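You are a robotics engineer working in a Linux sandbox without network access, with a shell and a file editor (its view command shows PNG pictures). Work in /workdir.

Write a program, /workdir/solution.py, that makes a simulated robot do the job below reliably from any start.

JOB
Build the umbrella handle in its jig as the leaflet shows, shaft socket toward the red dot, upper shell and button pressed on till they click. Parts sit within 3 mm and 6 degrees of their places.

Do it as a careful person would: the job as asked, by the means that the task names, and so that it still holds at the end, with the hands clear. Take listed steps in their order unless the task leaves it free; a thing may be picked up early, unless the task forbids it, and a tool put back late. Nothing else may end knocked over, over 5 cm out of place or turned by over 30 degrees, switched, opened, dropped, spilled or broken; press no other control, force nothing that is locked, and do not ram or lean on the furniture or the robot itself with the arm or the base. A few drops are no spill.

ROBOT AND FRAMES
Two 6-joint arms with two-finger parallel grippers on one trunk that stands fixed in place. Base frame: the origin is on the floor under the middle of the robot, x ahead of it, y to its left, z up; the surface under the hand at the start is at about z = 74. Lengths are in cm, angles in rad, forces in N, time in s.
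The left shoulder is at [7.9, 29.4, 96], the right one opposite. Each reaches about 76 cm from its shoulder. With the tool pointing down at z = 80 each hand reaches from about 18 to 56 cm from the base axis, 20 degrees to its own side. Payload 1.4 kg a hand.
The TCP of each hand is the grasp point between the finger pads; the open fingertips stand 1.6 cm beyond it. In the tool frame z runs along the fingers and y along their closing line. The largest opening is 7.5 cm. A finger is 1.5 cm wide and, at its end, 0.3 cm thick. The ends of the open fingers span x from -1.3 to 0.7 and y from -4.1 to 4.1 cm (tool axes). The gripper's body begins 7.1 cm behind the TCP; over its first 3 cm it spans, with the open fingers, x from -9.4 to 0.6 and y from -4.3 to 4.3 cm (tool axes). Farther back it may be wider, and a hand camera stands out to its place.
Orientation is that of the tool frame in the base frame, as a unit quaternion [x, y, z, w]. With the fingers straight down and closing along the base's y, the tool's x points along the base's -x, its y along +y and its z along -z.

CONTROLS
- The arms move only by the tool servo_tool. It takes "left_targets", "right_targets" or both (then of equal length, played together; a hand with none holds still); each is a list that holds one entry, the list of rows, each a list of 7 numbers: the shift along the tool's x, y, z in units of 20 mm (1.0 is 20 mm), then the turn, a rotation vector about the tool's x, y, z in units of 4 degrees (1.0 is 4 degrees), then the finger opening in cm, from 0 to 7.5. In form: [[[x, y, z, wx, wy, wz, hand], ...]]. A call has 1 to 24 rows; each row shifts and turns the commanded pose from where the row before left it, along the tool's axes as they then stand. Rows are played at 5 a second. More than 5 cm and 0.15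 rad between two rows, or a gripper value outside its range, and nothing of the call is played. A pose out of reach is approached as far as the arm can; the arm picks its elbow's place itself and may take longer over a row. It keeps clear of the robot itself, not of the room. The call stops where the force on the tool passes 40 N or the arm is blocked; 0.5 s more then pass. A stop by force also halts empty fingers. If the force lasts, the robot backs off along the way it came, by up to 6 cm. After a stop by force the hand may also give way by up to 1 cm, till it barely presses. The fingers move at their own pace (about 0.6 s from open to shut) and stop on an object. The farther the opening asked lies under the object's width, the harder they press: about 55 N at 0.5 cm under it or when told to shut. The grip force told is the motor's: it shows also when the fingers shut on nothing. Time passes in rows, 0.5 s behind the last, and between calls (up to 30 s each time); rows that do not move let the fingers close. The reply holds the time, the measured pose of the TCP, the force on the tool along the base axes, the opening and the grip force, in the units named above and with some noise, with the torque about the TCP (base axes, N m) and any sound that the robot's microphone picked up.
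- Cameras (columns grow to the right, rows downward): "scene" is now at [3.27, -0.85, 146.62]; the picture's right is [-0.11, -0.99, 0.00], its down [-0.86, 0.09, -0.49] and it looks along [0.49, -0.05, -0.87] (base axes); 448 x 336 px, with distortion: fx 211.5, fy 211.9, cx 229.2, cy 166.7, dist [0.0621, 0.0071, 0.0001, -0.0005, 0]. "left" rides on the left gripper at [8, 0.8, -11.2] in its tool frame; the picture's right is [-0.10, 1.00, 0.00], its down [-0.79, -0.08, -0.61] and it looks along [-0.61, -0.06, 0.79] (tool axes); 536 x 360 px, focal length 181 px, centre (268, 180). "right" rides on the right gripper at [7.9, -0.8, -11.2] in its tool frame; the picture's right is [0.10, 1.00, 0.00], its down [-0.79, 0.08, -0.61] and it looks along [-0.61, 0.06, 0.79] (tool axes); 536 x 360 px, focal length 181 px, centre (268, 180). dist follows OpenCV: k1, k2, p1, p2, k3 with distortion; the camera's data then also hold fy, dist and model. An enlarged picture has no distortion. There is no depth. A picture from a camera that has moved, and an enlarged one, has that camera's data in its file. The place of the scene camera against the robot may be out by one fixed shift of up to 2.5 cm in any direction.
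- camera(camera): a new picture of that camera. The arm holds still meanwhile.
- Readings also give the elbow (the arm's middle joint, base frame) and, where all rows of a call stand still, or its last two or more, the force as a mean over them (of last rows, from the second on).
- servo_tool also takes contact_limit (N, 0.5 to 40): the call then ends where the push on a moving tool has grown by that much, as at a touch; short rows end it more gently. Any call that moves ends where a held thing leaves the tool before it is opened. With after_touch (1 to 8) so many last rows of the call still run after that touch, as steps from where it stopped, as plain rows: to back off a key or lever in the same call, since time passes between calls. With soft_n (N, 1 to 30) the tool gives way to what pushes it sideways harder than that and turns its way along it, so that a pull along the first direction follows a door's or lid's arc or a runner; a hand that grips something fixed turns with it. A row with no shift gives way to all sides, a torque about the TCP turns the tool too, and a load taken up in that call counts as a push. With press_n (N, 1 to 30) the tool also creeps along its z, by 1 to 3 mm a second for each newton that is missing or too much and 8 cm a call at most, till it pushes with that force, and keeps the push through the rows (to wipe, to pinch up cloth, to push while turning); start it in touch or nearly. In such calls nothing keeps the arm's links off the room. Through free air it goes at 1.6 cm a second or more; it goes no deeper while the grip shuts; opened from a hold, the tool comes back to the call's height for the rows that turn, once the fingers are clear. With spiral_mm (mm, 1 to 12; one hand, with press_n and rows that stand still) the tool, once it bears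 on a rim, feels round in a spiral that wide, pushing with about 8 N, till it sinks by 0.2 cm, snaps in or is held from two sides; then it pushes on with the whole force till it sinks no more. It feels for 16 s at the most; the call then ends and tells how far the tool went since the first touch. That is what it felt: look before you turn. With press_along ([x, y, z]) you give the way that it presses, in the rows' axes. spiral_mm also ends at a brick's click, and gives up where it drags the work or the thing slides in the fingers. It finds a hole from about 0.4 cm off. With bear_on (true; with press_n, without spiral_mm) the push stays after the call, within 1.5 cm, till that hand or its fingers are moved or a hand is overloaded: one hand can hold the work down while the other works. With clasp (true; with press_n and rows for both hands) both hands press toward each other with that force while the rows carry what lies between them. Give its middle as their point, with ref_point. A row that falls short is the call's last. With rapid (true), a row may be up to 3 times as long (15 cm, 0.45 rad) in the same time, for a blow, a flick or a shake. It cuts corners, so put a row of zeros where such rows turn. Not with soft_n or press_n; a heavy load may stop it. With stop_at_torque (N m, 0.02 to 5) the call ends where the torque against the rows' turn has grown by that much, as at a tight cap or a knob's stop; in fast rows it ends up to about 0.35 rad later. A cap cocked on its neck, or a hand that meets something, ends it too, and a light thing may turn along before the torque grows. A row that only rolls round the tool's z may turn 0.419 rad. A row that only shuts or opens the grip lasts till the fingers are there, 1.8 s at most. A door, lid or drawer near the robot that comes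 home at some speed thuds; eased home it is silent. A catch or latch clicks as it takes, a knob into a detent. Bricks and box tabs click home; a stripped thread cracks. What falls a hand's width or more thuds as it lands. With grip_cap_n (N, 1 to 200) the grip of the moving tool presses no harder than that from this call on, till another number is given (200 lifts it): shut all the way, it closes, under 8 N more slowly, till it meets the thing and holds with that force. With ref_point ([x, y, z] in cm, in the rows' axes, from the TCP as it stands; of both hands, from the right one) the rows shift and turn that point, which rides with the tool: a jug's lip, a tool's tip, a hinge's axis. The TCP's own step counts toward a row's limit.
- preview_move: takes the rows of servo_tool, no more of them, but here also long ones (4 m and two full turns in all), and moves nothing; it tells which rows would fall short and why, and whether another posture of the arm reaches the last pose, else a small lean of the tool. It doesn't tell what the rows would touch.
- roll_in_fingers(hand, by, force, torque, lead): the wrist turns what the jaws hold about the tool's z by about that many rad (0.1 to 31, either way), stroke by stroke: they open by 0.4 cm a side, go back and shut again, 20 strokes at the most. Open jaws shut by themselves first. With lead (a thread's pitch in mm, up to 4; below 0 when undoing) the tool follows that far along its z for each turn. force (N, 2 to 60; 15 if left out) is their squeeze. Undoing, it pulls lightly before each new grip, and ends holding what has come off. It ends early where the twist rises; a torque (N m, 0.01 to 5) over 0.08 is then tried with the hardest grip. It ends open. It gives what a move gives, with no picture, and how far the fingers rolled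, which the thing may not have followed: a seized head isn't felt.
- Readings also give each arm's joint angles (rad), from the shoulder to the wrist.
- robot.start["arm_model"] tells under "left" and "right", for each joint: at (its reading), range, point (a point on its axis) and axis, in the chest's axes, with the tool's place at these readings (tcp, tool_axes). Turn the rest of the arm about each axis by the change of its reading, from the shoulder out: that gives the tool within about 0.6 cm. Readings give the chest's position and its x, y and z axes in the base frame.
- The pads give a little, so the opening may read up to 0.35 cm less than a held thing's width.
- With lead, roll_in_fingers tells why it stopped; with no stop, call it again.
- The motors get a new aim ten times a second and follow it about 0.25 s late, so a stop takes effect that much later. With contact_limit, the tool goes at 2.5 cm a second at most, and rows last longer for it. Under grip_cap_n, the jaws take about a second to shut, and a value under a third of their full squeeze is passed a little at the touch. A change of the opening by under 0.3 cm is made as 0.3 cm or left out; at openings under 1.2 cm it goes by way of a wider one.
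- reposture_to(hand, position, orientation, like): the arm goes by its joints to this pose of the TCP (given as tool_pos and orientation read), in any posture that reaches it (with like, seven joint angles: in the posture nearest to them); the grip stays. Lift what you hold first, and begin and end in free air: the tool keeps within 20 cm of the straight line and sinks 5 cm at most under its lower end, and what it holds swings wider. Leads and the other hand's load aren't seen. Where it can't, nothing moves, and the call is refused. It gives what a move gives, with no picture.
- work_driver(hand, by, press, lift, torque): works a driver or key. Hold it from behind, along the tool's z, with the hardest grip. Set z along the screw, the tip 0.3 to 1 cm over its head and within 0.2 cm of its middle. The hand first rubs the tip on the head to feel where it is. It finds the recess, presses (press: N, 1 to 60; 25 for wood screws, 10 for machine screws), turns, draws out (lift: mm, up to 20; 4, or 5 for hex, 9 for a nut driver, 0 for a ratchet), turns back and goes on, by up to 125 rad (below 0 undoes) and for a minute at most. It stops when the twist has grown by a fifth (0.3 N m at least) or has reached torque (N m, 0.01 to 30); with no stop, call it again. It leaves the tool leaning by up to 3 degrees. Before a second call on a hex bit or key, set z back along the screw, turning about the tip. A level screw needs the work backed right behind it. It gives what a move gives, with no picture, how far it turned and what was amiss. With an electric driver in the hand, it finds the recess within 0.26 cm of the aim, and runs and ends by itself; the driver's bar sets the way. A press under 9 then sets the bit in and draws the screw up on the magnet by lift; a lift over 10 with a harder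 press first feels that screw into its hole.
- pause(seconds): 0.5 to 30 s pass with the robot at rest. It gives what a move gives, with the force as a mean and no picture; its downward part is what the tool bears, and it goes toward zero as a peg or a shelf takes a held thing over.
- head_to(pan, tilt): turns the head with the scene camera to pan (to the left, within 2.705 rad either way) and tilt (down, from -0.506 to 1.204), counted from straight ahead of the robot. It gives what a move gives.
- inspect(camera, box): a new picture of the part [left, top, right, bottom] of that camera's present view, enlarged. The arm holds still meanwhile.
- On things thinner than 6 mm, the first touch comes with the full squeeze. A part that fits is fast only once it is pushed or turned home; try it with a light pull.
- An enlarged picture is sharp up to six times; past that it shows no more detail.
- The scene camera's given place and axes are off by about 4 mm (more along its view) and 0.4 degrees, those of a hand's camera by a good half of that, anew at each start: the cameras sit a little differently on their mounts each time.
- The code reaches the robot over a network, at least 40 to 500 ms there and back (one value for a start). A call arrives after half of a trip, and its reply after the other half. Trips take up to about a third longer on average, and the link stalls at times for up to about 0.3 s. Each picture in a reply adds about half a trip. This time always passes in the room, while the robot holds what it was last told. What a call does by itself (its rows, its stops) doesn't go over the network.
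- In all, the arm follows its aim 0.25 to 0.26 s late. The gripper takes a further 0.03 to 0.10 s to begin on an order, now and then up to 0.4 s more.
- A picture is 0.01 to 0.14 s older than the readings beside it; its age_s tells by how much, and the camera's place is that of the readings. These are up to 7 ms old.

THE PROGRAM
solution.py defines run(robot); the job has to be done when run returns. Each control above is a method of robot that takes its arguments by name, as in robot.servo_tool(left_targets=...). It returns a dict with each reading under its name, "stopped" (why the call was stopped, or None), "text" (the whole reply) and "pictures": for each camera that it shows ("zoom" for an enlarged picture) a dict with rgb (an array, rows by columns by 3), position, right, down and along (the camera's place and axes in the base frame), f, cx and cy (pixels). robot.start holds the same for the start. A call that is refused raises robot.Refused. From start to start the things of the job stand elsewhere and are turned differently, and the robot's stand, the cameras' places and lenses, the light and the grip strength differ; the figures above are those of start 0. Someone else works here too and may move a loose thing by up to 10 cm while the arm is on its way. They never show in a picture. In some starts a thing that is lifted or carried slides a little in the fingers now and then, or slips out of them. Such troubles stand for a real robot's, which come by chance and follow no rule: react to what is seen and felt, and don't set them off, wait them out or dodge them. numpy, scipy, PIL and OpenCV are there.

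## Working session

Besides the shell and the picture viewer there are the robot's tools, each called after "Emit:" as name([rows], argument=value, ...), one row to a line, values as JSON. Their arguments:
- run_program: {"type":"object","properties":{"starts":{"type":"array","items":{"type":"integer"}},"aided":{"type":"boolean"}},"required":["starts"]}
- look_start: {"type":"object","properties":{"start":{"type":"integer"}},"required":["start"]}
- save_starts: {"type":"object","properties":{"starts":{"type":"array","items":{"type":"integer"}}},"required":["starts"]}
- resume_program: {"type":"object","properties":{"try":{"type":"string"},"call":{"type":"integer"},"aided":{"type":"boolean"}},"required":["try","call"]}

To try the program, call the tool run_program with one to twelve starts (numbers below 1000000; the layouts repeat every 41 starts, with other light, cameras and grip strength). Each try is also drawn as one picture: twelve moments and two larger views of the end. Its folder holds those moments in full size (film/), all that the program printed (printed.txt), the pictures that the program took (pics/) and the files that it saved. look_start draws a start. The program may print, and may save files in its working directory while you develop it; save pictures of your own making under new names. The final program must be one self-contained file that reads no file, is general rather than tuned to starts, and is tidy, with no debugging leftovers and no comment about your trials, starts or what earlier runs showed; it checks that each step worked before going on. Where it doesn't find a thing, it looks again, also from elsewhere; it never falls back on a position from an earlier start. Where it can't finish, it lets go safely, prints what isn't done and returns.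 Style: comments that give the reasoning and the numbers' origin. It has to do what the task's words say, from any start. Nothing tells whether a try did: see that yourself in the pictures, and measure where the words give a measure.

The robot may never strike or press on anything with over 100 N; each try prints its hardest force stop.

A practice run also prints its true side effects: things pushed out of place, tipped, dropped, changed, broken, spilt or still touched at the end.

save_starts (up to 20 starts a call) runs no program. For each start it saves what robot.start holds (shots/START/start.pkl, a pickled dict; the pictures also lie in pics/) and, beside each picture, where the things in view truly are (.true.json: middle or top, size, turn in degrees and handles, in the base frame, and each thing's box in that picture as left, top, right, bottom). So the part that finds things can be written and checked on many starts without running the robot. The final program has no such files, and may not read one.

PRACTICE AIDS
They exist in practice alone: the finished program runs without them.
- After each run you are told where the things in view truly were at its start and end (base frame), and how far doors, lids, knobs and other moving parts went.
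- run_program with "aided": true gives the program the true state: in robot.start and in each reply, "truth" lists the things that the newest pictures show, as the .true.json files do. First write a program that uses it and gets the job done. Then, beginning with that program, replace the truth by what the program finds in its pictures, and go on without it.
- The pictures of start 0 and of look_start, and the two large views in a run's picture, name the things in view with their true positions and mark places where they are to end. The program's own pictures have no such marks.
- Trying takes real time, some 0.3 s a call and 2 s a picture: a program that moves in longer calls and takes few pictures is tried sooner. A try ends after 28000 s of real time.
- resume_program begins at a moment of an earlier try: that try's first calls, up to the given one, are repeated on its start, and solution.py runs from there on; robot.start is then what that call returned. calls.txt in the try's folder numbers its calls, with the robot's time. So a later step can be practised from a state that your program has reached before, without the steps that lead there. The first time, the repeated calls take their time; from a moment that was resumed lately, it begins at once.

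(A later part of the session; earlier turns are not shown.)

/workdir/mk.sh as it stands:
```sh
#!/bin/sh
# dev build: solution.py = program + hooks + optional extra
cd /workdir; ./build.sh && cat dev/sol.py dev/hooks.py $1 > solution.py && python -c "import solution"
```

```bash
cd /workdir; ./mk.sh; cat src/60_arms.py src/50_belief.py
```

```text
2209 lines
# ----------------------------------------------------------------------------
# Arms
# ----------------------------------------------------------------------------

class Trouble(Exception):
    """A step did not go as planned, and is worth another try."""


class Lost(Exception):
    """The job cannot go on."""


def nearest_rotation(matrix):
    return Rotation.from_matrix(matrix).as_matrix()


def camera_pose(picture):
    axes = np.c_[picture['right'], picture['down'], picture['along']]
    return pose(nearest_rotation(axes), picture['position'])


def raised(poses, height):
    return shift(z=height) @ poses


class Chain:
    """An arm's six joints after the robot's own model; works on many postures at once."""

    ELBOW, ROLL = 2, 5

    def __init__(self, model, chest):
        self.real = [i for i, axis in enumerate(model['axis']) if any(axis)]
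        self.at = np.array(model['at'])[self.real]
        self.low, self.high = np.array(model['range'])[self.real].T
        # The elbow is straight at 0.24 rad; near there the arm loses its hold on distance.
        self.low[self.ELBOW] = 0.45
        self.points = apply(chest, np.array(model['point'])[self.real])
        self.axes = unit(np.array(model['axis'])[self.real]) @ chest[:3, :3].T
        self.home = chest @ pose(nearest_rotation(np.transpose(model['tool_axes'])), model['tcp'])
        self.foot = self.points[0, :2]

    def forward(self, joints):
        """The tool's poses, and a point on each joint's axis and that axis."""
        moved = np.tile(np.eye(4), (len(joints), 1, 1))
        points, axes = [], []
        for point, axis, angles in zip(self.points, self.axes, (joints - self.at).T):
            points.append(moved[:, :3, :3] @ point + moved[:, :3, 3])
            axes.append(moved[:, :3, :3] @ axis)
            cross, angles = skew(axis), angles[:, None, None]
            step = np.tile(np.eye(4), (len(joints), 1, 1))
            step[:, :3, :3] += np.sin(angles) * cross + (1 - np.cos(angles)) * (cross @ cross)
            step[:, :3, 3] = point - step[:, :3, :3] @ point
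            moved = moved @ step
        return moved @ self.home, np.stack(points, 1), np.stack(axes, 1)

    def slopes(self, joints):
        """The tool's poses, and their motion in tool axes for a turn of each joint."""
        tools, points, axes = self.forward(joints)
        shifts = np.cross(axes, tools[:, None, :3, 3] - points)
        motion = np.concatenate([shifts @ tools[:, :3, :3], axes @ tools[:, :3, :3]], 2)
        return tools, motion.transpose(0, 2, 1)

    def solve(self, goals, joints=None):
        """Joint angles for these tool poses, and whether each is reached."""
        if joints is None:
            # From a middle posture with the tool down, turned and rolled toward the goal.
            away = goals[:, :2, 3] - self.foot
            bearing = np.arctan2(away[:, 1], away[:, 0])
            joints = np.tile([0, 0.5, 1.5, 1.0, np.pi / 2, 0], (len(goals), 1))
            joints[:, 0] = -bearing
            rest = np.linalg.inv(self.forward(joints)[0]) @ goals
            joints[:, self.ROLL] = -np.arctan2(rest[:, 1, 0] - rest[:, 0, 1], rest[:, 0, 0] + rest[:, 1, 1])
        joints = np.clip(np.broadcast_to(joints, (len(goals), 6)), self.low, self.high)
        # A radian counts as 20 cm, about the hand's length.
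        scale = np.array([1, 1, 1, 20, 20, 20.0])
        for _ in range(25):
            tools, motion = self.slopes(joints)
            rest = np.linalg.inv(tools) @ goals
            miss = np.c_[rest[:, :3, 3], rot_vector(rest[:, :3, :3])] * scale
            if np.abs(miss).max() < 1e-3:
                break
            across = motion.transpose(0, 2, 1) * scale
            step = np.linalg.solve(across @ across.transpose(0, 2, 1) + 0.1 * np.eye(6),
                                   across @ miss[..., None])[..., 0]
            step /= np.maximum(1, np.abs(step).max(1, keepdims=True) / 0.4)
            joints = np.clip(joints + step, self.low, self.high)
        return joints, np.abs(miss).max(1) < 0.02

    def strain(self, joints):
        """A cost that grows near the joints' ends and with a straight elbow."""
        spare = np.minimum(joints - self.low, self.high - joints)
        return (np.sum(np.maximum(0, 1 - spare / 0.2) ** 2, 1) * 4
                + np.maximum(0, 1.1 - joints[:, self.ELBOW]) ** 2 * 6)

    def loads(self, joints):
        """Each joint's torque in N m from the weight beyond it, with guessed masses."""
        tools, points, axes = (each[0] for each in self.forward(joints[None]))
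        masses = [(points[1:3].mean(0), 1.4), (points[2:4].mean(0), 1.0), (points[4], 0.45),
                  (points[5], 0.4), (apply(tools, (-4, 0, -10)), 0.6)]
        return np.array([sum(axes[i] @ np.cross(place - points[i], (0, 0, -0.098 * mass))
                             for place, mass in masses[max(i - 1, 0):]) for i in range(6)])


class Arm:
    """One arm: where its hand truly is, as a frame of the belief, and how to move it.

    The joints stand off their readings by a fixed offset, by a give under
    weight and by a rest that changes with the posture.
    """

    OFFSET, GIVE, REST = 0.03, 0.003, 0.004
    OPEN = 7.5

    def __init__(self, robot, belief, side):
        self.robot, self.belief, self.side = robot, belief, side
        start = robot.start
        chest = pose(nearest_rotation(np.transpose(start['chest axes'])), start['chest position'])
        self.chain = Chain(start['arm_model'][side], chest)
        self.errors = np.zeros(18)
        self.slot = belief.enrol(self, np.repeat([self.OFFSET, self.GIVE, self.REST], 6))
        self.joints = np.array(start[side + '_joint angles'])[self.chain.real]
        self.read(start)
        self.aim, self.opening = self.reading, self.OPEN
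        mount = inverse(self.reading) @ camera_pose(start['pictures'][side])
        self.camera = Camera(self, mount, np.repeat([0.25, 0.003], 3), side, start)
        self.calibrated, self.held, self.hold, self.snaps = False, None, None, 0

    def read(self, reply):
        matrix = Rotation.from_quat(reply[self.side + '_orientation']).as_matrix()
        self.gap = reply[self.side + '_finger_gap']
        self.reading, before = pose(matrix, reply[self.side + '_tool_pos']), self.joints
        self.joints = self.chain.solve(self.reading[None], before)[0][0]
        # Even the least move takes up the gears' play anew.
        keep = 0.95 * np.exp(-np.linalg.norm(self.joints - before))
        self.errors[12:] *= keep
        rest = slice(self.slot.start + 12, self.slot.stop)
        self.belief.loosen(rest, np.full(6, self.REST * np.sqrt(1 - keep ** 2)), keep)

    def bend(self, joints):
        """The motion from read to true hand at these joint readings, and its slope."""
        by_error = np.hstack([np.eye(6), np.diag(self.chain.loads(joints)), np.eye(6)])
        tools, motion = self.chain.slopes(np.array([joints, joints + by_error @ self.errors]))
        return tools[1] @ inverse(tools[0]), motion[1] @ by_error

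    def locate(self):
        bend, by_error = self.bend(self.joints)
        slope = np.zeros((6, len(self.belief.covariance)))
        slope[:, self.slot] = by_error
        return bend @ self.reading, slope

    @property
    def pose(self):
        return self.bend(self.joints)[0] @ self.reading

    def correct(self, step):
        self.errors += step

    def offsets(self):
        """How far the joints stand off their readings now; good to 2 mm for other postures."""
        return self.errors[:6] + self.errors[6:12] * self.chain.loads(self.joints) + self.errors[12:]

    def solve(self, goals, near=None):
        """Joint readings that put the hand truly at these poses, and whether each is reached."""
        off = self.offsets()
        joints, reached = self.chain.solve(goals, None if near is None else near + off)
        joints = joints - off
        return joints, reached & np.all((joints > self.chain.low) & (joints < self.chain.high), 1)

    def as_read(self, goal, near=None):
        """What the readings will say when the hand is truly at goal."""
        joints = self.joints if near is None else near
        for _ in range(2):
            reading = inverse(self.bend(joints)[0]) @ goal
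            joints = self.chain.solve(reading[None], joints)[0][0]
        return reading

    def play(self, aims, openings=None, **options):
        """Aims at these poses in turn, one a row; returns the last reply."""
        rows = []
        for aim, self.opening in zip(aims, openings or [self.opening] * len(aims)):
            whole = between(self.aim, aim)
            # A row may shift by 5 cm and turn by 0.15 rad at the most.
            for left in range(int(max(np.linalg.norm(whole[:3]) / 4.5, np.linalg.norm(whole[3:]) / 0.14)), -1, -1):
                step = between(self.aim, aim) / (left + 1)
                self.aim = self.aim @ nudge(step)
                rows.append(np.r_[step[:3] / 2, np.degrees(step[3:]) / 4, self.opening].tolist())
        for first in range(0, len(rows), 24):
            reply = self.robot.servo_tool(**{self.side + '_targets': [rows[first:first + 24]]}, **options)
            self.read(reply)
            self.snaps += 'snap' in reply['text']
            short = 'out of reach' in reply['text']
            if reply['stopped'] or short:
                # The robot has chosen its own aim, close to where the hand is.
                self.aim = self.reading
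            if reply['stopped']:
                raise Trouble(f"the {self.side} arm was stopped: {reply['stopped']}")
            if short and (first + 24 < len(rows) or np.linalg.norm((aims[-1] - self.aim)[:3, 3]) > 1.5):
                raise Trouble(f'the {self.side} arm fell short')
        return reply

    def glide(self, aim, pace=0.8, rest=3):
        """Aims along a straight line at up to pace cm a row, then rests; the joints need a second."""
        step = between(self.aim, aim)
        count = int(np.ceil(max(np.linalg.norm(step[:3]), 20 * np.linalg.norm(step[3:]), 1e-3) / pace))
        aims = [self.aim @ nudge(step * (row + 1) / count) for row in range(count)]
        return self.play(aims + [aim] * rest)

    def move(self, goal, **options):
        return self.glide(self.as_read(goal), **options)

    def rise(self, height):
        """Lifts the hand straight. The shoulder starts late, which would draw it 2 mm inward."""
        outward = unit(self.reading[:2, 3] - self.chain.foot)
        self.play([shift(*0.2 * outward, 0.5) @ self.aim])
        self.glide(raised(self.aim, height), pace=0.6)

    def grip(self, opening, **options):
        """Changes the opening gently, with the hand at rest."""
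        steps = np.linspace(min(self.gap, self.OPEN), opening, 2 + int(abs(opening - self.gap) / 1.5))
        openings = [*steps[1:], opening, opening, opening]
        return self.play([self.aim] * len(openings), openings, **options)

    def fingers(self):
        """Both fingers as (shape, pose in the hand)."""
        return [(shape, shift(y=side * self.gap / 2)) for side, shape in FINGERS.items()]


class Camera(Frame):
    """A camera as a frame of the belief; table is the bare table's colour as it sees it."""

    def __init__(self, arm_or_head, mount, spread, name, start):
        super().__init__(arm_or_head.belief, arm_or_head, mount, spread)
        lens = start['pictures'][name]
        self.name, self.f, self.centre = name, lens['f'], np.array([lens['cx'], lens['cy']])
        self.size = np.array(lens['rgb'].shape[1::-1])
        self.table = commonest_colour(lens['rgb'][::4, ::4])

    def box(self, points, margin):
        """The least box that shows these points with a margin in cm, at most six times enlarged."""
        seen = apply(inverse(self.pose), points)
        if seen[:, 2].min() < 1:
            return None
        pixels = self.f * seen[:, :2] / seen[:, 2:] + self.centre
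        middle = (pixels.min(0) + pixels.max(0)) / 2
        span = np.ptp(pixels, axis=0) + 2 * margin * self.f / seen[:, 2].mean()
        size = self.size * np.clip((span / self.size).max(), 1 / 5.9, 1)
        corner = np.clip(middle - size / 2, 0, self.size - size)
        return [int(value) for value in (*corner, *(corner + size))]

# ----------------------------------------------------------------------------
# Belief: one Kalman filter over the arms' errors, the cameras and all things
# ----------------------------------------------------------------------------

class Belief:
    """Holds the joint covariance of its members' errors."""

    def __init__(self):
        self.members, self.covariance = [], np.zeros((0, 0))

    def enrol(self, member, spread):
        old = len(self.covariance)
        self.members.append(member)
        self.covariance = np.pad(self.covariance, (0, len(spread)))
        self.loosen(slice(old, old + len(spread)), spread)
        return slice(old, old + len(spread))

    def loosen(self, slot, spread, keep=1.0):
        """Keeps a share of the errors in a slot, and adds new ones."""
        self.covariance[slot] *= keep
        self.covariance[:, slot] *= keep
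        self.covariance[slot, slot] += np.diag(np.square(spread))

    def relate(self, base, frame):
        """The pose of frame in base, and how it changes with all errors."""
        (base_pose, base_slope), (frame_pose, frame_slope) = base.locate(), frame.locate()
        where = inverse(base_pose) @ frame_pose
        return where, frame_slope - adjoint(inverse(where)) @ base_slope

    def expect(self, base, frame):
        """The pose of frame in base, with its covariance."""
        where, slope = self.relate(base, frame)
        return where, slope @ self.covariance @ slope.T + 1e-7 * np.eye(6)

    def accept(self, base, frame, fit):
        """Takes over a fit that began from expect(base, frame)."""
        prior = self.expect(base, frame)[1]
        gain = self.covariance @ self.relate(base, frame)[1].T @ np.linalg.inv(prior)
        self.covariance -= gain @ (prior - fit.covariance) @ gain.T
        self.covariance = (self.covariance + self.covariance.T) / 2
        # Repeated, because a first correction may be too large to be linear.
        for _ in range(3):
            step = gain @ between(self.relate(base, frame)[0], fit.pose)
            for member in self.members:
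                member.correct(step[member.slot])


class Frame:
    """Something that keeps an uncertain pose in a parent frame (None: the robot's base)."""

    def __init__(self, belief, parent=None, local=np.eye(4), spread=np.zeros(6)):
        self.belief, self.parent, self.local = belief, parent, local
        self.slot = belief.enrol(self, spread)

    def locate(self):
        where, slope = np.eye(4), np.zeros((6, len(self.belief.covariance)))
        if self.parent:
            where, slope = self.parent.locate()
        slope = adjoint(inverse(self.local)) @ slope
        slope[:, self.slot] += np.eye(6)
        return where @ self.local, slope

    @property
    def pose(self):
        return self.parent.pose @ self.local if self.parent else self.local

    def correct(self, step):
        self.local = self.local @ nudge(step)

    def loosen(self, spread):
        self.belief.loosen(self.slot, spread)

    def restart(self, parent, local, spread):
        """Forgets what was known of it."""
        self.parent, self.local = parent, local
        self.belief.loosen(self.slot, spread, keep=0.0)

    def turn_over(self, change):
        """Takes other axes on the same body."""
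        self.local = self.local @ change
        carry = np.eye(len(self.belief.covariance))
        carry[self.slot, self.slot] = adjoint(inverse(change))
        self.belief.covariance = carry @ self.belief.covariance @ carry.T

    def hand_over(self, parent):
        """Moves with a new parent from now on, from where it is."""
        self.local, slope = self.belief.relate(parent, self)
        change = np.eye(slope.shape[1])
        change[self.slot] = slope
        self.parent, self.belief.covariance = parent, change @ self.belief.covariance @ change.T
```

```bash
cd /workdir; cat src/70_room.py
```

```text
# ----------------------------------------------------------------------------
# The room: where things are, what the cameras say of them, and safe ways
# ----------------------------------------------------------------------------

class Thing(Frame):
    """A part somewhere in the room; it counts once it has been seen."""

    def __init__(self, belief, part):
        super().__init__(belief)
        self.part, self.seen = part, False


def finger_points():
    """Points on a finger's skin, close together near the tip: x, y from the pad, z."""
    points = []
    for z in (1.6, 1.3, 1, 0.6, 0.1, -0.5, -1.1, -2, -3, -4, -5, -6.2):
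        back = np.interp(-z, (-1.6, 2, 6.2), (-0.45, -4, -9.4))
        thick = np.interp(-z, (-1.6, 1.1, 6.5), (0.3, 0.77, 3.0))
        points += itertools.product(np.linspace(0.6, back, 4 if z > 0 else 6), (0, thick), [z])
    return np.array(points)


FINGER_POINTS = finger_points()
# Balls (x, y, z, radius) round the gripper's rail and motor and the camera, with 0.5 cm to spare.
HAND_BALLS = np.array(
    [(x, y, -8.5, 2.3) for x in (-8, -4.4, -0.8) for y in (-3.3, 0, 3.3)]
    + [(-4.4, 0, -12, 3.8), (-4.4, 0, -16.5, 4), (2, 0, -12.5, 1.5), (5, 0, -12.5, 1.5), (8.7, 0, -12.1, 3)])
# The parts boxes are the tallest loose things on the table.
CLUTTER_HEIGHT = 4.3
# The arms stand on a plinth; the robot's guard keeps the hands before or over this edge (x, z).
PLINTH = (17.4, 85.0)


class Room:
    def __init__(self, robot):
        self.robot, self.belief = robot, Belief()
        self.table = Frame(self.belief, None, shift(z=TABLE), (0, 0, 0.2, 0, 0, 0))
        self.arms = [Arm(robot, self.belief, side) for side in ('left', 'right')]
        # The head's given place may be out by 2.5 cm, its axes by 0.4 degrees.
        self.head = Frame(self.belief, None, camera_pose(robot.start['pictures']['scene']))
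        self.scene = Camera(self.head, np.eye(4), np.repeat([1.5, 0.008], 3), 'scene', robot.start)
        self.things = {part: Thing(self.belief, part)
                       for part in (JIG, LEAFLET, *(step.part for step in STEPS))}
        self.overview = self.free = self.inland = self.clutter = None

    def other(self, arm):
        return self.arms[arm is self.arms[0]]

    @property
    def level(self):
        return self.table.pose[2, 3]

    def seat_of(self, step):
        return self.things[step.base].pose @ step.seat

    # ---- Seeing

    def bodies(self, camera, skip=None):
        """All known shapes with their poses in a camera's axes."""
        found = [(thing.part, thing.pose) for thing in self.things.values()
                 if thing.seen and thing is not skip]
        found += [(shape, arm.pose @ where) for arm in self.arms for shape, where in arm.fingers()]
        back = inverse(camera.pose)
        return [(shape, back @ where) for shape, where in found]

    def in_front(self, camera, thing, margin=1.0):
        """The bodies that may hide some of thing from camera."""
        middle = apply(inverse(camera.pose) @ thing.pose, thing.part.middle)
        near = []
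        for shape, where in self.bodies(camera, thing):
            centre = apply(where, shape.middle)
            nearest = np.clip(centre @ middle / (middle @ middle), 0, 1) * middle
            if np.linalg.norm(centre - nearest) < shape.radius + thing.part.radius + margin:
                near.append((shape, where))
        return near

    def snap(self, camera, points, margin):
        """An enlarged picture of these points and margin cm round them."""
        box = camera.box(points, margin)
        if box is None:
            return None
        zoom = self.robot.inspect(camera=camera.name, box=box)['pictures']['zoom']
        rgb, centre = zoom['rgb'], (zoom['cx'], zoom['cy'])
        if camera is not self.scene:
            self.balance(camera, Picture(rgb, zoom['f'], centre))
        return Picture((rgb + DARK) / camera.table, zoom['f'], centre)

    def balance(self, camera, raw):
        """Takes the table's colour from where a picture should show nothing else."""
        if self.free is None:
            return
        pixels = np.mgrid[5:raw.size[0]:12, 5:raw.size[1]:12].reshape(2, -1).T
        rays, eye = raw.rays(pixels), camera.pose
        places = apply(eye, rays * (TABLE - eye[2, 3]) / np.minimum(rays @ eye[2, :3], -0.01)[:, None])
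        bare = TableView.lookup(self.free, places) > 0.7
        for shape, where in self.bodies(camera):
            back = inverse(where)
            bare &= np.isinf(shape.first_hit(back[:3, 3], rays @ back[:3, :3].T))
        if bare.sum() > 60:
            camera.table = commonest_colour(raw.colours[pixels[bare, 1], pixels[bare, 0]])

    def observe(self, camera, picture, thing, least=0.6):
        """Looks for thing where it is expected, and believes the fit if it is a good one."""
        if picture is None:
            return False
        expected, covariance = self.belief.expect(camera, thing)
        fit = search_near(picture, thing.part, expected, covariance, self.in_front(camera, thing))
        off = between(expected, fit.pose)
        # 40 is far more than chance gives to six errors, each in its standard deviations.
        good = fit.support >= least and fit.colour > 0.2 and off @ np.linalg.solve(covariance, off) < 40
        if good:
            self.belief.accept(camera, thing, fit)
        return good

    def look(self, camera, thing, least=0.6):
        """Takes a picture just large enough for thing, and observes it."""
        doubt = np.sqrt(np.linalg.eigvalsh(self.belief.expect(camera, thing)[1][:3, :3])[-1])
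        picture = self.snap(camera, apply(thing.pose, thing.part.corners), 0.4 + 2.5 * doubt)
        return self.observe(camera, picture, thing, least)

    def calibrate(self, arm):
        """Finds how the camera sits on the hand from the fingers' outline at three openings."""
        views = []
        for opening in (1.5, 4.5, arm.OPEN):
            arm.grip(opening)
            tips = [(0, side * opening / 2, z) for side in (1, -1) for z in (1.6, -1.5)]
            picture = self.snap(arm.camera, apply(arm.pose, tips), 1.2)
            views += [(picture, shape, where, ()) for shape, where in arm.fingers()]
        expected, covariance = self.belief.expect(arm.camera, arm)
        fit = Fit(views, expected, expected, covariance, (30, 22, 15, 10, 6, 4, 3, 2))
        if fit.support > 0.7:
            self.belief.accept(arm.camera, arm, fit)
            arm.calibrated = True

    def lay_down(self, thing, where, doubt):
        """Believes that thing lies on the table about there, within doubt cm."""
        local = inverse(self.table.pose) @ where
        thing.seen = True
        thing.restart(self.table, local, np.zeros(6))
        self.let_slide(thing, doubt, doubt / thing.part.radius)

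    def let_slide(self, thing, doubt, twist):
        """Allows that thing has moved on its level by about doubt cm and twist rad."""
        back = adjoint(pose(thing.pose[:3, :3].T))
        spread = back @ np.diag([doubt, doubt, 0.01, 0.003, 0.003, min(twist, 0.2)])
        self.belief.covariance[thing.slot, thing.slot] += spread @ spread.T

    def find(self, camera, picture, part, fallen=False):
        """Searches all the table in a picture for part, where no other thing is known to be."""
        thing = self.things[part]
        view = TableView(picture, camera.pose, self.level)
        rests = [shift(z=JIG_PLATE if part is JIG else 0)] + TUMBLED[part] * fallen
        allowed = np.ones(view.bare.shape) if self.inland is None else 1.0 * (self.inland > -2)
        for other in self.things.values():
            if other.seen and other is not thing:
                allowed *= view.distance_to(other.part, other.pose) > 0.3
        others = [body for body in self.bodies(camera, thing) if body[0] in FINGERS.values()]
        score, where, rest = view.search(part, rests, allowed, others * (camera is not self.scene))
        if score < 0.75:
            return False
        # Its distance is better told by the table that it lies on than by its size.
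        middle, eye = apply(where, part.middle), view.camera[:3, 3]
        height = view.level + apply(rest, part.middle)[2]
        middle = eye + (middle - eye) * (height - eye[2]) / (middle[2] - eye[2])
        level = turn(z=yaw_of(where @ inverse(rest))) @ rest
        self.lay_down(thing, shift(*(middle - level[:3, :3] @ part.middle)) @ pose(level[:3, :3]), 3.0)
        if part is JIG:
            thing.loosen((0, 0, 0.1, 0, 0, 0))
        expected, covariance = self.belief.expect(camera, thing)
        self.belief.accept(camera, thing, fit_part(picture, part, inverse(view.camera) @ where,
                                                   expected, covariance))
        return True

    def find_on_jig(self, camera, picture, part):
        """Searches for a part that has fallen onto the jig or the shell, where it may lean any way."""
        thing, jig = self.things[part], self.things[JIG]
        allowed = TableView.distance_to(JIG, jig.pose) < 1
        rests, others = [np.eye(4)] + TUMBLED[part], self.bodies(camera, thing)
        score, where, _ = max((TableView(picture, camera.pose, jig.pose[2, 3] + height)
                               .search(part, rests, allowed, others, False) for height in (0, 0.9, 1.8)),
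                              key=lambda found: found[0])
        if score < 0.55:
            return False
        thing.restart(jig, inverse(jig.pose) @ where, np.repeat([0.4, 0.1], 3))
        thing.seen = self.observe(camera, picture, thing, 0.7)
        return thing.seen

    def find_red_dot(self):
        """Makes sure that the jig's +x is the end with the red dot; its outline is much the same both ways."""
        jig, ways = self.things[JIG], (np.eye(4), turn(z=np.pi))
        spots = [apply(inverse(self.scene.pose) @ jig.pose @ way, [RED_DOT]) for way in ways]
        reds = [sample(self.overview.likeness(RED), self.overview.project(spot))[0] for spot in spots]
        jig.turn_over(ways[np.argmax(reds)])
        return max(reds) > 0.3

    def take_overview(self):
        """The table round where the head looks, stitched from twelve enlargements."""
        corners = itertools.product((-105, -35, 35), (-92, -44, 4, 52))
        boxes = [np.tile(self.scene.centre + corner, 2) + (0, 0, 80, 60) for corner in corners]
        tiles = [self.robot.inspect(camera='scene', box=[int(v) for v in box])['pictures']['zoom']
                 for box in boxes]
        self.head.local = camera_pose(tiles[0])
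        rgb, f, centre = stitch(tiles)
        u, v = centre.astype(int)
        self.scene.table = commonest_colour(rgb[v - 120:v + 200:4, u - 200:u + 250:4])
        self.overview = Picture((rgb + DARK) / self.scene.table, f, centre)

    def find_leaflet(self):
        """The leaflet stands behind the jig, 7 to 13 cm from its middle."""
        leaflet, jig = self.things[LEAFLET], self.things[JIG].pose
        self.lay_down(leaflet, jig @ turn(z=np.pi * (jig[0, 1] < 0)) @ shift(4, 10, -JIG_PLATE), 0)
        leaflet.loosen((4, 3, 0.7, 0.02, 0.01, 0.04))
        if not self.observe(self.scene, self.overview, leaflet):
            leaflet.local = leaflet.local @ shift(y=-3)

    def chart(self):
        """Maps, in cm, how far each place is from what is not bare table, from its edge and from clutter."""
        view = TableView(self.overview, self.scene.pose, self.level)
        _, labels = cv2.connectedComponents(
            cv2.morphologyEx(np.uint8(view.bare > 0.7), cv2.MORPH_OPEN, np.ones((5, 5), np.uint8)))
        jig = view.distance_to(JIG, self.things[JIG].pose) < 4
        table = labels == np.bincount(labels[jig & (labels > 0)], minlength=2).argmax()
        self.free = cv2.distanceTransform(np.uint8(table), cv2.DIST_L2, 5) * view.CELL
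        top = cv2.fillConvexPoly(np.uint8(table), cv2.convexHull(cv2.findNonZero(np.uint8(table))), 1)
        self.inland = (cv2.distanceTransform(top, cv2.DIST_L2, 5)
                       - cv2.distanceTransform(1 - top, cv2.DIST_L2, 5)) * view.CELL
        # A box is coloured at its foot and its top; that takes off its slant in the picture.
        solid = [cv2.morphologyEx(np.uint8(view.lay_out(self.overview.colourful(), height) > 0.5),
                                  cv2.MORPH_CLOSE, np.ones((25, 25), np.uint8)) for height in (0.3, 3.8)]
        # Parts are too small or too low to leave 3 cm square of it.
        clutter = cv2.morphologyEx(solid[0] & solid[1] & ~table, cv2.MORPH_OPEN, np.ones((15, 15), np.uint8))
        for part in (LOWER, UPPER, LEAFLET):
            clutter &= view.distance_to(part, self.things[part].pose) > 2
        self.clutter = cv2.distanceTransform(1 - clutter, cv2.DIST_L2, 5) * view.CELL

    # ---- Keeping clear

    def balls(self, arm, joints, openings, held=None):
        """Balls round an arm in each posture: centres and radii. held: (part, pose in hand)."""
        tools, points, _ = arm.chain.forward(joints + arm.offsets())
        wide = np.broadcast_to(openings, len(joints))[:, None, None] * (0, 0.5, 0)
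        local = [(FINGER_POINTS + wide) * (1, side, 1) for side in (1, -1)]
        local.append(np.broadcast_to(HAND_BALLS[:, :3], (len(joints), len(HAND_BALLS), 3)))
        radii = [np.zeros(2 * len(FINGER_POINTS)), HAND_BALLS[:, 3]]
        if held:
            skin = apply(held[1], held[0].point[::max(1, len(held[0].point) // 60)])
            local.append(np.broadcast_to(skin, (len(joints), *skin.shape)))
            radii.append(np.zeros(len(skin)))
        centres = [np.concatenate(local, 1) @ tools[:, :3, :3].transpose(0, 2, 1) + tools[:, None, :3, 3]]
        for start, end, count in ((1, 2, 6), (2, 3, 7), (3, 4, 2)):
            parts = np.linspace(0, 1, count)[:, None]
            centres.append(points[:, None, start] * (1 - parts) + points[:, None, end] * parts)
            radii.append(np.full(len(parts), 4.5))
        return np.concatenate(centres, 1), np.concatenate(radii)

    def clearance(self, arm, joints, openings, held=None, skip=(), mind_other=True):
        """For each posture, the least gap between the arm and anything, up to 3 cm."""
        centres, radii = self.balls(arm, joints, openings, held)
        points = centres.reshape(-1, 3)
        heights = points[:, 2] - self.level
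        # Fingertips are meant to come close to the table.
        gaps = heights + 0.4
        if self.clutter is not None:
            gaps = np.minimum(gaps, np.maximum(TableView.lookup(self.clutter, points), heights - CLUTTER_HEIGHT))
        reach = np.tile(radii, len(joints)) + 3
        for thing in self.things.values():
            if thing.seen and thing not in skip and thing is not arm.held:
                local = apply(inverse(thing.pose), points)
                near = np.maximum(thing.part.low - local, local - thing.part.high).max(1) < reach
                if near.any():
                    gaps[near] = np.minimum(gaps[near], thing.part.depth(local[near]))
        gaps = gaps.reshape(len(joints), -1) - radii
        # The guard goes by the readings.
        read = self.balls(arm, joints - arm.offsets(), openings, held)[0]
        beyond = read[..., ::2] - PLINTH
        gaps = np.minimum(gaps, np.linalg.norm(np.maximum(beyond, 0), axis=2) - radii)
        if mind_other:
            other = self.other(arm)
            theirs, their_radii = self.balls(other, other.joints[None], other.gap)
            mine, some = (np.flatnonzero((r > 0) | (np.arange(len(r)) % 12 == 0)) for r in (radii, their_radii))
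            apart = np.linalg.norm(centres[:, mine, None] - theirs[0, some], axis=3) - their_radii[some]
            # The robot's own guard wants some room between the arms, too.
            gaps[:, mine] = np.minimum(gaps[:, mine], apart.min(2) - radii[mine] - 3)
        return np.minimum(gaps.min(1), 3)

    def route(self, arm, end, level, inward):
        """Postures on a way up to a level of the TCP, across and down to the end posture.

        The way across lies inward cm nearer to the shoulder than its ends.
        """
        ends = np.array([arm.joints, end])
        tops = arm.chain.forward(ends)[0]
        tops[:, 2, 3] = np.maximum(tops[:, 2, 3], level)
        tops[:, :2, 3] += inward * unit(arm.chain.foot - tops[:, :2, 3])
        top_joints = arm.chain.solve(tops, ends)[0]
        corners = [ends[0], *top_joints, ends[1]]
        # 16 cm a second with an empty hand, half of that with a part.
        pace = 1.6 if arm.held else 3.2
        legs = []
        for start, stop in zip(corners, corners[1:]):
            length = np.linalg.norm((stop - start) * (50, 45, 30, 20, 20, 14))
            if length < 0.05:
                continue
            count = int(1.5 * length / pace) + 2
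            parts = (np.arange(count) + 1) / count
            parts = (parts ** 2 * (3 - 2 * parts))[:, None]
            joints = start * (1 - parts) + stop * parts
            tools = arm.chain.forward(joints)[0]
            heights = arm.chain.forward(np.array([start, stop]))[0][:, 2, 3]
            tools[:, 2, 3] = heights[0] + parts[:, 0] * (heights[1] - heights[0])
            legs.append(arm.chain.solve(tools, joints)[0])
        return np.vstack([arm.joints, *legs])

    def clearest_way(self, arm, end):
        """The tool's poses on the lowest clear way, or else the clearest, and the room it lacks."""
        held = arm.held and (arm.held.part, arm.held.local)
        best = None, np.inf
        for height, inward in itertools.product((0, 3.5, 5, 7, 10, 14, 19, 25, 31), (0, 4)):
            joints = self.route(arm, end, TABLE + height, inward)
            gaps = self.clearance(arm, joints, arm.gap, held)
            # The hand strays by about 1 cm while it moves; the ends are as near as they are.
            tools = arm.chain.forward(joints)[0]
            from_ends = [np.linalg.norm(tools[:, :3, 3] - tools[i, :3, 3], axis=1) for i in (0, -1)]
            wanted = np.minimum(gaps[0] + 0.2 * from_ends[0], gaps[-1] + 0.2 * from_ends[1]) - 0.3
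            lack = np.max(np.minimum(wanted, 1.3 if held else 2.0) - gaps)
            if lack < best[1]:
                best = tools, lack
            if lack <= 0:
                break
        return best

    def travel(self, arm, goal, end=None):
        """Takes the hand to goal by the lowest clear way; a part that slips then falls least."""
        if end is None:
            end, reached = (each[0] for each in arm.solve(goal[None]))
            if not reached:
                raise Trouble(f'the {arm.side} arm does not reach there')
        tools, lack = self.clearest_way(arm, end)
        if lack > 0 and not self.is_parked(self.other(arm)):
            self.park(self.other(arm))
            tools, lack = self.clearest_way(arm, end)
        if lack > 0.8:
            raise Trouble(f'no clear way for the {arm.side} arm')
        last = arm.as_read(goal, end)
        arm.play([*tools[1:-1], last, last, last, last])

    @staticmethod
    def parking(arm):
        """A pose and posture drawn in beside the shoulder, out of the head's view of the table."""
        bearing = 1.2 * np.sign(arm.chain.foot[1])
        goal = shift(*arm.chain.foot, TABLE + 27) @ turn(z=bearing) @ shift(23) @ turn(y=np.pi)
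        return goal, arm.solve(goal[None])[0][0]

    def is_parked(self, arm):
        return np.abs(arm.joints - self.parking(arm)[1]).max() < 0.1

    def park(self, arm):
        if not self.is_parked(arm):
            goal, joints = self.parking(arm)
            tools = self.clearest_way(arm, joints)[0]
            arm.play([*tools[1:], tools[-1], tools[-1]])

    def viewpoints(self, arm, target, distance, elevations):
        """Reachable, clear hand poses whose camera looks at target past the fingers.

        Returns their poses, postures, costs and lines of sight.
        """
        goals, sights = [], []
        for bearing, elevation, roll in itertools.product(
                np.radians(np.arange(0, 360, 15)), np.radians(elevations), np.radians([0, 45, -45, 90, -90])):
            axes = turn(z=bearing) @ turn(y=np.pi / 2 + elevation) @ turn(z=roll)
            # The line of sight lies 10 degrees off the tool's z, which keeps the fingers out of it.
            goals.append(shift(*target) @ axes @ shift(z=-distance) @ turn(y=0.17) @ shift(*-arm.camera.local[:3, 3]))
            sights.append(axes[:3, 2])
        goals, sights = np.array(goals), np.array(sights)
        joints, reached = arm.solve(goals)
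        goals, sights, joints = goals[reached], sights[reached], joints[reached]
        gaps = self.clearance(arm, joints, arm.OPEN) if len(joints) else np.zeros(0)
        costs = arm.chain.strain(joints) + 0.2 * joints[:, arm.chain.ROLL] ** 2 + 3 - gaps
        clear = gaps > 1.5
        return goals[clear], joints[clear], costs[clear], sights[clear]

    def go_and_see(self, arms, target, distance, elevations, used):
        """Takes one of these arms' cameras to a view of target unlike those used, which it adds to.

        Returns the arm, or None if none can.
        """
        options = []
        for arm in arms:
            for goal, joints, cost, sight in zip(*self.viewpoints(arm, target, distance, elevations)):
                cost += sum(2 * np.exp(-np.linalg.norm(joints - old)) + 2 * np.exp(-3 * np.linalg.norm(sight - way))
                            for old, way in used)
                options.append((cost + self.is_parked(arm), arm, goal, joints, sight))
        if not options:
            return None
        _, arm, goal, joints, sight = min(options, key=lambda option: option[0])
        used.append((joints, sight))
        self.park(self.other(arm))
        self.travel(arm, goal, joints)
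        if arm.opening < arm.OPEN:
            arm.grip(arm.OPEN)
        return arm
```

```bash
cd /workdir; cat src/35_steps.py src/75_plans.py; cat lg.sh
```

```text
class Grip:
    """A way to take a part: the jaws close round (x, 0), across it or end to end.

    tips is the fingertips' height over the part's foot. lift is how far over
    its seat the part is let go, so that the fingers stay clear of the shell.
    """

    def __init__(self, x, width, tips, lift, end_to_end=False):
        self.x, self.width, self.tips, self.lift = x, width, tips, lift
        self.yaw = np.pi / 2 * end_to_end

    def hand(self, yaw, pitch):
        """The hand's pose in the part's frame; pitch leans the hand toward its camera."""
        lean = turn(y=-pitch) @ np.diag([-1, 1, -1, 1.0])
        pad = apply(lean, PAD)
        lowest = pad[:, 2].min()
        middle = pad[pad[:, 2] < lowest + 0.5, 0].mean()
        return shift(self.x) @ turn(z=self.yaw + yaw) @ shift(-middle, 0, self.tips - lowest) @ lean


# Points on the end of a pad in tool axes: 1.05 cm wide at the tip, the back at 45 degrees.
PAD = np.array([(x, 0, z) for z in np.arange(1.6, 0, -0.05) for x in np.arange(0.6, z - 2.06, -0.05)])


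class Step:
    """One step of the leaflet: part goes onto base at seat.

    entry is the height over the seat at which it first may touch something;
    with one_rim, there is no other height at which it can get stuck.
    """

    def __init__(self, part, base, seat, entry, grips, one_rim=False, clicks=False):
        self.part, self.base, self.seat = part, base, shift(*seat)
        self.entry, self.grips, self.one_rim, self.clicks = entry, grips, one_rim, clicks


STEPS = [
    Step(LOWER, JIG, (0, 0, 0), 0.75, [Grip(0, 3.8, 0.4, 0)]),
    Step(SOCKET, LOWER, (3.75, 0, 0.38), 0.75, [Grip(0, 3.4, 1.0, 0.05, True), Grip(0.26, 2, 1.05, 0.15)]),
    Step(EYE, LOWER, (-5.03, 0, 0.38), 1.0, [Grip(-0.8, 1.8, 0.3, 0)]),
    Step(BLOCK, LOWER, (-2.46, 0, 0.38), 0.75, [Grip(0, 1.8, 0.9, 0.2), Grip(0, 1.2, 0.9, 0.2, True)]),
    Step(SPRING, LOWER, (-0.3, 0, 0.38), 2.0, [Grip(0, 1.05, 0.25, 1.25)], one_rim=True),
    Step(CATCH, LOWER, (0.2, 0, 1.28), 1.1, [Grip(-0.5, 1.4, 0.35, 0.25)], one_rim=True),
    Step(UPPER, LOWER, (0, 0, 1.33), 0.7, [Grip(0, 3.8, 0.4, 0)], clicks=True),
    Step(BUTTON, UPPER, (-0.3, 0, 1.58), 0.42, [Grip(0, 1.8, 0.6, 0.1)], clicks=True)]


def diameters(centre, width, frame=np.eye(4), count=8):
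    """The pinches across something round, whose axis is the frame's z."""
    return [(centre, frame[:3, :3] @ (np.cos(a), np.sin(a), 0), width) for a in np.arange(count) * np.pi / count]


# Where else a part can be pinched to fetch or right it: middle, closing line and width.
X, Y, Z = np.eye(3)
PINCHES = {
    LOWER: [((x, 0, 0.85), Y, 3.8) for x in (-3, -1.5, 0, 1.5, 3)] + diameters((-0.3, 0, 2.15), 0.6),
    SOCKET: [((x, 0, 1), line, 2) for x in (-1.5, 0.26) for line in (Y, Z)] + [((0, 0, 1), X, 3.4)]
            + diameters((1.2, 0, 1), 1.4, ALONG_X, 6),
    EYE: [((1.17, 0, 0.7), Y, 1.8), ((0, 0, 0.7), X, 3.15)] + diameters((-0.68, 0, 0.7), 1.8),
    BLOCK: [((0, 0, z), line, width) for z in (0.85, 1.2) for line, width in ((X, 1.2), (Y, 1.8))],
    SPRING: diameters((0, 0, 0.6), 1.05, count=16),
    CATCH: [((-0.5, 0, 0.7), Y, 1.4), ((0, 0, 0.7), X, 2.6)],
    UPPER: [((x, 0, 0.8), Y, 3.8) for x in (-3, -1.5, 0, 1.5, 3)] + diameters((-0.3, 0, 1.95), 2.42),
    BUTTON: diameters((0, 0, 0.75), 1.8, count=16)}


def resting(part, x=0.0, y=0.0):
    """The part rolled about x or y by so many quarter turns, lying with its middle over the origin."""
    rolled = turn(x * np.pi / 2, y * np.pi / 2)
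    return shift(*-apply(rolled, part.middle)[:2], -apply(rolled, part.corners)[:, 2].min()) @ rolled


# How else than upright a part may come to rest after a fall, as far as it looks different then.
TUMBLED = {part: [resting(part, *turns) for turns in ways] for part, ways in {
    LOWER: [(1, 0)], SOCKET: [(0, -1)], EYE: [(1, 0)], BLOCK: [(0, 1), (1, 0)], SPRING: [(1, 0)],
    CATCH: [(1, 0)], UPPER: [(1, 0), (2, 0)], BUTTON: [(1, 0)], JIG: []}.items()}
# These are the same upside down.
REVERSIBLE = (SOCKET, EYE, BLOCK, SPRING, CATCH)
# ----------------------------------------------------------------------------
# Plans: which arm takes a part and how, and whether it needs a stop on the way
# ----------------------------------------------------------------------------

# How much wider than a part the fingers open to take it, and at least to let it go.
PICK_SPARE, RELEASE_SPARE = 1.4, 0.5
# The gripper's body meets the table when it leans beyond -25 degrees, its camera beyond 48.
PITCHES = np.radians(np.arange(-20, 46, 5))
# In the planner's costs, 1 is a mild drawback and 10 is barely possible.
STOP_COST, NO_WAY = 5, 50.0


class Hold:
    """An arm's hand on a part: its pose, the pinch's middle and the way out, in the part's frame."""

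    def __init__(self, cost, arm, hand, centre, width, back, grip=None):
        self.cost, self.arm, self.hand = cost, arm, hand
        self.centre, self.width, self.back, self.grip = centre, width, back, grip


def repeats_of(part):
    """The turns about z that leave a part looking the same."""
    count = part.turns or 24
    return np.array([turn(z=2 * np.pi * i / count) for i in range(count)])


def sight_cost(step, hold):
    """How badly the hand's camera would see the part go in: hidden shell, or a flat view."""
    hand, camera = step.seat @ hold.hand, hold.arm.camera.local[:3, 3]
    points = apply(inverse(hand), LOWER.point[::20])
    hits = [shape.first_hit(camera - Y * side * hold.width / 2, points - camera)
            for side, shape in FINGERS.items()]
    # Distance is what a camera tells worst; from above, that error does no harm.
    flat = np.linalg.norm(unit(hand[:3, :3] @ camera)[:2])
    return 4 * np.mean(np.min(hits, 0) < 1) + 4 * flat ** 2


def finger_skin(hands, openings):
    """Points on both fingers for each of these hand poses."""
    wide = np.broadcast_to(openings, len(hands))[:, None, None] * Y / 2
    points = np.concatenate([(FINGER_POINTS + wide) * (1, side, 1) for side in (1, -1)], 1)
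    return points @ hands[:, :3, :3].transpose(0, 2, 1) + hands[:, None, :3, 3]


def headroom(hands, openings):
    """The z of the lowest point of the fingers and the hand's body for each hand pose."""
    balls = hands[:, 2, :3] @ HAND_BALLS[:, :3].T + hands[:, 2, 3:] - HAND_BALLS[:, 3] + 0.3
    return np.minimum(finger_skin(hands, openings)[..., 2].min(1), balls.min(1))


def least_lean(part, hand, width):
    """The part's pose on a table, as upright as this hand on it allows, and its lean in rad.

    Let go at up to 25 degrees, even the block still falls on its foot: it tips at 35.
    """
    for lean in np.radians([0, 8, 16, 25, 40, 60, 90, 180]):
        turns = np.array([turn(*lean * np.array([x, y, 0])) for x, y in circle(0, 0, 1, 16)])
        turns[:, 2, 3] = -(turns[:, 2, :3] @ part.corners.T).min(1)
        room = headroom(turns @ hand, width + RELEASE_SPARE)
        if room.max() > 0.1:
            break
    return turns[room.argmax()], lean + 2 * (lean > 0.5)


class Planner:
    def __init__(self, room):
        self.room, self.chance = room, np.random.default_rng(0)

    def rate(self, arm, hands, openings, skip):
        """The cost of each hand pose; infinite if it cannot be had."""
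        joints, reached = arm.solve(hands)
        costs = np.full(len(hands), np.inf)
        if reached.any():
            reached[reached] = arm.solve(raised(hands[reached], 3.0), joints[reached])[1]
        if reached.any():
            openings = np.broadcast_to(openings, len(hands))[reached]
            gaps = self.room.clearance(arm, joints[reached], openings, skip=skip, mind_other=False)
            costs[reached] = np.where(gaps > 0.03, arm.chain.strain(joints[reached])
                                      + 8 * np.maximum(0, 0.6 - gaps), np.inf)
        return costs

    def holds(self, step, where, placing):
        """For each arm, grip, side and pitch, the best hold on the part at where."""
        repeats, found = repeats_of(step.part), []
        flips = (0, np.pi) if step.part.turns == 1 else (0,)
        for arm, grip in itertools.product(self.room.arms, step.grips):
            kinds = list(itertools.product(flips, PITCHES))
            hands = np.array([repeats @ grip.hand(*kind) for kind in kinds])
            costs = self.rate(arm, raised(where @ hands.reshape(-1, 4, 4), grip.lift * placing),
                              grip.width + (RELEASE_SPARE if placing else PICK_SPARE),
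                              [self.room.things[step.part]]).reshape(len(kinds), -1)
            for (_, pitch), row, choices in zip(kinds, costs, hands):
                # Leaning by 15 degrees sets the pads squarest on a part.
                found.append(Hold(row.min() + 2 * (pitch - 0.26) ** 2, arm, choices[row.argmin()],
                                  (grip.x, 0, step.part.middle[2]), grip.width, Z, grip))
        return found

    def loose_holds(self, arm, thing, count=20000):
        """Holds that will do to fetch a far, leaning or tumbled part, found by random trial."""
        part, chance = thing.part, self.chance
        picks = chance.integers(len(PINCHES[part]), size=count)
        centres, lines, widths = (np.array(column)[picks] for column in zip(*PINCHES[part]))
        closing = unit(lines + chance.normal(size=(count, 3)) * chance.choice([0.02, 0.25], (count, 1)))
        askew = np.arccos(np.sum(closing * lines, 1).clip(0, 1))
        closing *= chance.choice([1, -1], (count, 1))
        level = unit(np.cross(closing, -thing.pose[2, :3]))
        pitch = chance.uniform(-0.45, 1.05, (count, 1))
        along = np.cos(pitch) * np.cross(level, closing) - np.sin(pitch) * level
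        across = np.cross(closing, along)
        # The spot of the pad that meets the pinch, and how far that is from the pad's rim.
        pad_x, pad_z = chance.uniform(-0.4, 0.5, count), 1.5 - 0.7 * chance.random(count) ** 1.5
        margin = np.min([0.6 - pad_x, 1.6 - pad_z, 0.7 * (pad_x - pad_z + 2.06)], 0)
        hands = np.tile(np.eye(4), (count, 1, 1))
        hands[:, :3] = np.stack([across, closing, along,
                                 centres - pad_x[:, None] * across - pad_z[:, None] * along], 2)
        costs = 1 + 12 * askew + 12 * np.maximum(0, 0.5 - margin)
        good = np.flatnonzero(askew < 0.5)
        good = good[headroom(thing.pose @ hands[good], widths[good] + PICK_SPARE) > self.room.level + 0.12]
        good = good[arm.solve(thing.pose @ hands[good])[1]][:3000] if len(good) else good
        # The open fingers must pass the part, and the pinch be the first that they close on.
        for back, spare in ((0, 0.1 + 2 * askew), *((back, PICK_SPARE) for back in (0, 0.7, 1.5, 3))):
            skin = finger_skin(hands[good] @ shift(z=-back), (widths + spare)[good])
            good = good[part.depth(skin.reshape(-1, 3)).reshape(skin.shape[:2]).min(1) > 0.03]
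        if not len(good):
            return []
        costs[good] += self.rate(arm, thing.pose @ hands[good], widths[good] + PICK_SPARE, [thing])
        # A tumbled part needs a hand that lets it be set upright.
        good = good[np.argsort(costs[good] + 6 * np.maximum(0, along[good, 2] + 0.6))[:200]]
        return [Hold(costs[i] + 6 * least_lean(part, hands[i], widths[i])[1], arm, hands[i],
                     centres[i], widths[i], -along[i]) for i in good]

    def elbow_room(self, thing, places):
        """How far these places are from the other things, the clutter and the table's edge."""
        room = self.room
        charts = [room.inland, room.clutter] + [TableView.distance_to(other.part, other.pose)
                                                for other in room.things.values() if other.seen and other is not thing]
        return TableView.lookup(np.min(charts, 0), places)

    def best_stop(self, step, hold, hand, onward):
        """Where to set the part down from this hand on it, for one of the onward holds to take it up.

        Returns the cost and the part's pose there, before its lean.
        """
        room, part, thing = self.room, step.part, self.room.things[step.part]
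        stance = least_lean(part, hand, hold.width)[0]
        places = TableView.GRID[::20, ::20].reshape(-1, 2)
        places = places[np.minimum(TableView.lookup(room.free, places) + 0.5,
                                   self.elbow_room(thing, places)) > part.radius + 1.5]
        if not len(places):
            return np.inf, None
        detours = sum(np.linalg.norm(places - each.pose[:2, 3], axis=1) for each in (thing, room.things[JIG]))
        spots = np.array([shift(*places[i], room.level) @ turn(z=yaw) for i in np.argsort(detours)[:60]
                          for yaw in np.radians(np.arange(0, 360, 20))])
        costs = self.rate(hold.arm, spots @ stance @ hand, hold.width + PICK_SPARE, [thing])
        later = np.full(len(spots), NO_WAY)
        for each in onward:
            later = np.minimum(later, each.cost + self.rate(each.arm, spots @ each.hand,
                                                            each.width + PICK_SPARE, [thing]))
        # It can be taken up by any of its like sides.
        later = later.reshape(len(spots) // 18, part.turns or 18, -1)
        costs += np.broadcast_to(later.min(1, keepdims=True), later.shape).ravel()
        costs += 0.02 * np.repeat(np.sort(detours)[:60], 18)
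        return costs.min(), spots[costs.argmin()]

    def drag(self, thing):
        """How to draw a far part nearer under the shut fingertips: arm, hand on its top, and the way."""
        corners = apply(thing.pose, thing.part.corners)
        top = corners[corners[:, 2] > corners[:, 2].max() - 0.1].mean(0)
        arm = min(self.room.arms, key=lambda arm: np.linalg.norm(top[:2] - arm.chain.foot))
        outward = turn(z=np.arctan2(*(top[:2] - arm.chain.foot)[::-1]))
        hands = np.array([outward @ turn(z=yaw) @ turn(y=np.pi - lean) @ turn(z=roll) for yaw, lean, roll in np.radians(
            list(itertools.product((-15, 0, 15), range(20, 66, 3), range(-90, 91, 15))))])
        tips = finger_skin(hands, 0)
        hands[:, :3, 3] = top - tips[np.arange(len(tips)), tips[..., 2].argmin(1)]
        costs = self.rate(arm, hands, 0, [thing])
        ways = [apply(outward @ turn(z=aside), (-length, 0, 0))
                for length in (7, 4) for aside in np.radians([0, 20, -20, 40, -40, 60, -60])]
        for way in ways if np.isfinite(costs.min()) else ():
            track = np.linspace(0, 1, 8)[:, None] * way
            gaps = self.elbow_room(thing, (corners + track[:, None]).reshape(-1, 3)).reshape(8, -1).min(1)
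            hand = hands[costs.argmin()]
            if (gaps.min() >= min(gaps[0], 0.6)
                    and np.isfinite(self.rate(arm, np.array([shift(*at) @ hand for at in track]), 0, [thing])).all()):
                return arm, hand, way
        return None

    def seating_holds(self, step):
        holds = self.holds(step, self.room.seat_of(step), True)
        for hold in holds:
            hold.cost += sight_cost(step, hold)
        return holds

    @staticmethod
    def best_few(holds):
        """The cheapest hold for each arm, width and side of the part; three at the most."""
        kinds = {}
        for hold in sorted(holds, key=lambda hold: hold.cost):
            if np.isfinite(hold.cost):
                kinds.setdefault((hold.arm, hold.width, hold.hand[0, 0] + hold.hand[1, 0] > 0), hold)
        return list(kinds.values())[:3]

    def plan(self, step):
        """The hold to take the part with, and the holds to go on with if it needs a stop; or None."""
        thing = self.room.things[step.part]
        picks, places = self.holds(step, thing.pose, False), self.seating_holds(step)
        pick, place = min(zip(picks, places), key=lambda pair: pair[0].cost + pair[1].cost)
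        best, onward = (pick.cost + place.cost, pick, None), self.best_few(places)
        if min(hold.cost for hold in picks) > 5:
            picks += [hold for arm in self.room.arms for hold in self.loose_holds(arm, thing)]
        for hold in self.best_few(picks) if onward else ():
            if hold.cost + STOP_COST + onward[0].cost < best[0]:
                cost = hold.cost + STOP_COST + self.best_stop(step, hold, hold.hand, onward)[0]
                best = min(best, (cost, hold, onward), key=lambda option: option[0])
        return best[1:] if best[0] < NO_WAY else (None, None)
#!/bin/sh
# lg.sh RUN from-regex nlines [grep -v pattern]
d=$(ls -d /workdir/runs/$1* | tail -1)
awk "/$2/,0" $d/log.txt | grep -v -E "${4:-XXXX}" | sed -E 's/dq \[[^]]*\]//; s/  */ /g; s/\[ /[/g; s/ \]/]/g; s/([0-9]\.[0-9][0-9])[0-9]/\1/g; s/0\./\./g; s/ share / sh /' | cut -c1-170 | head -${3:-60}
```

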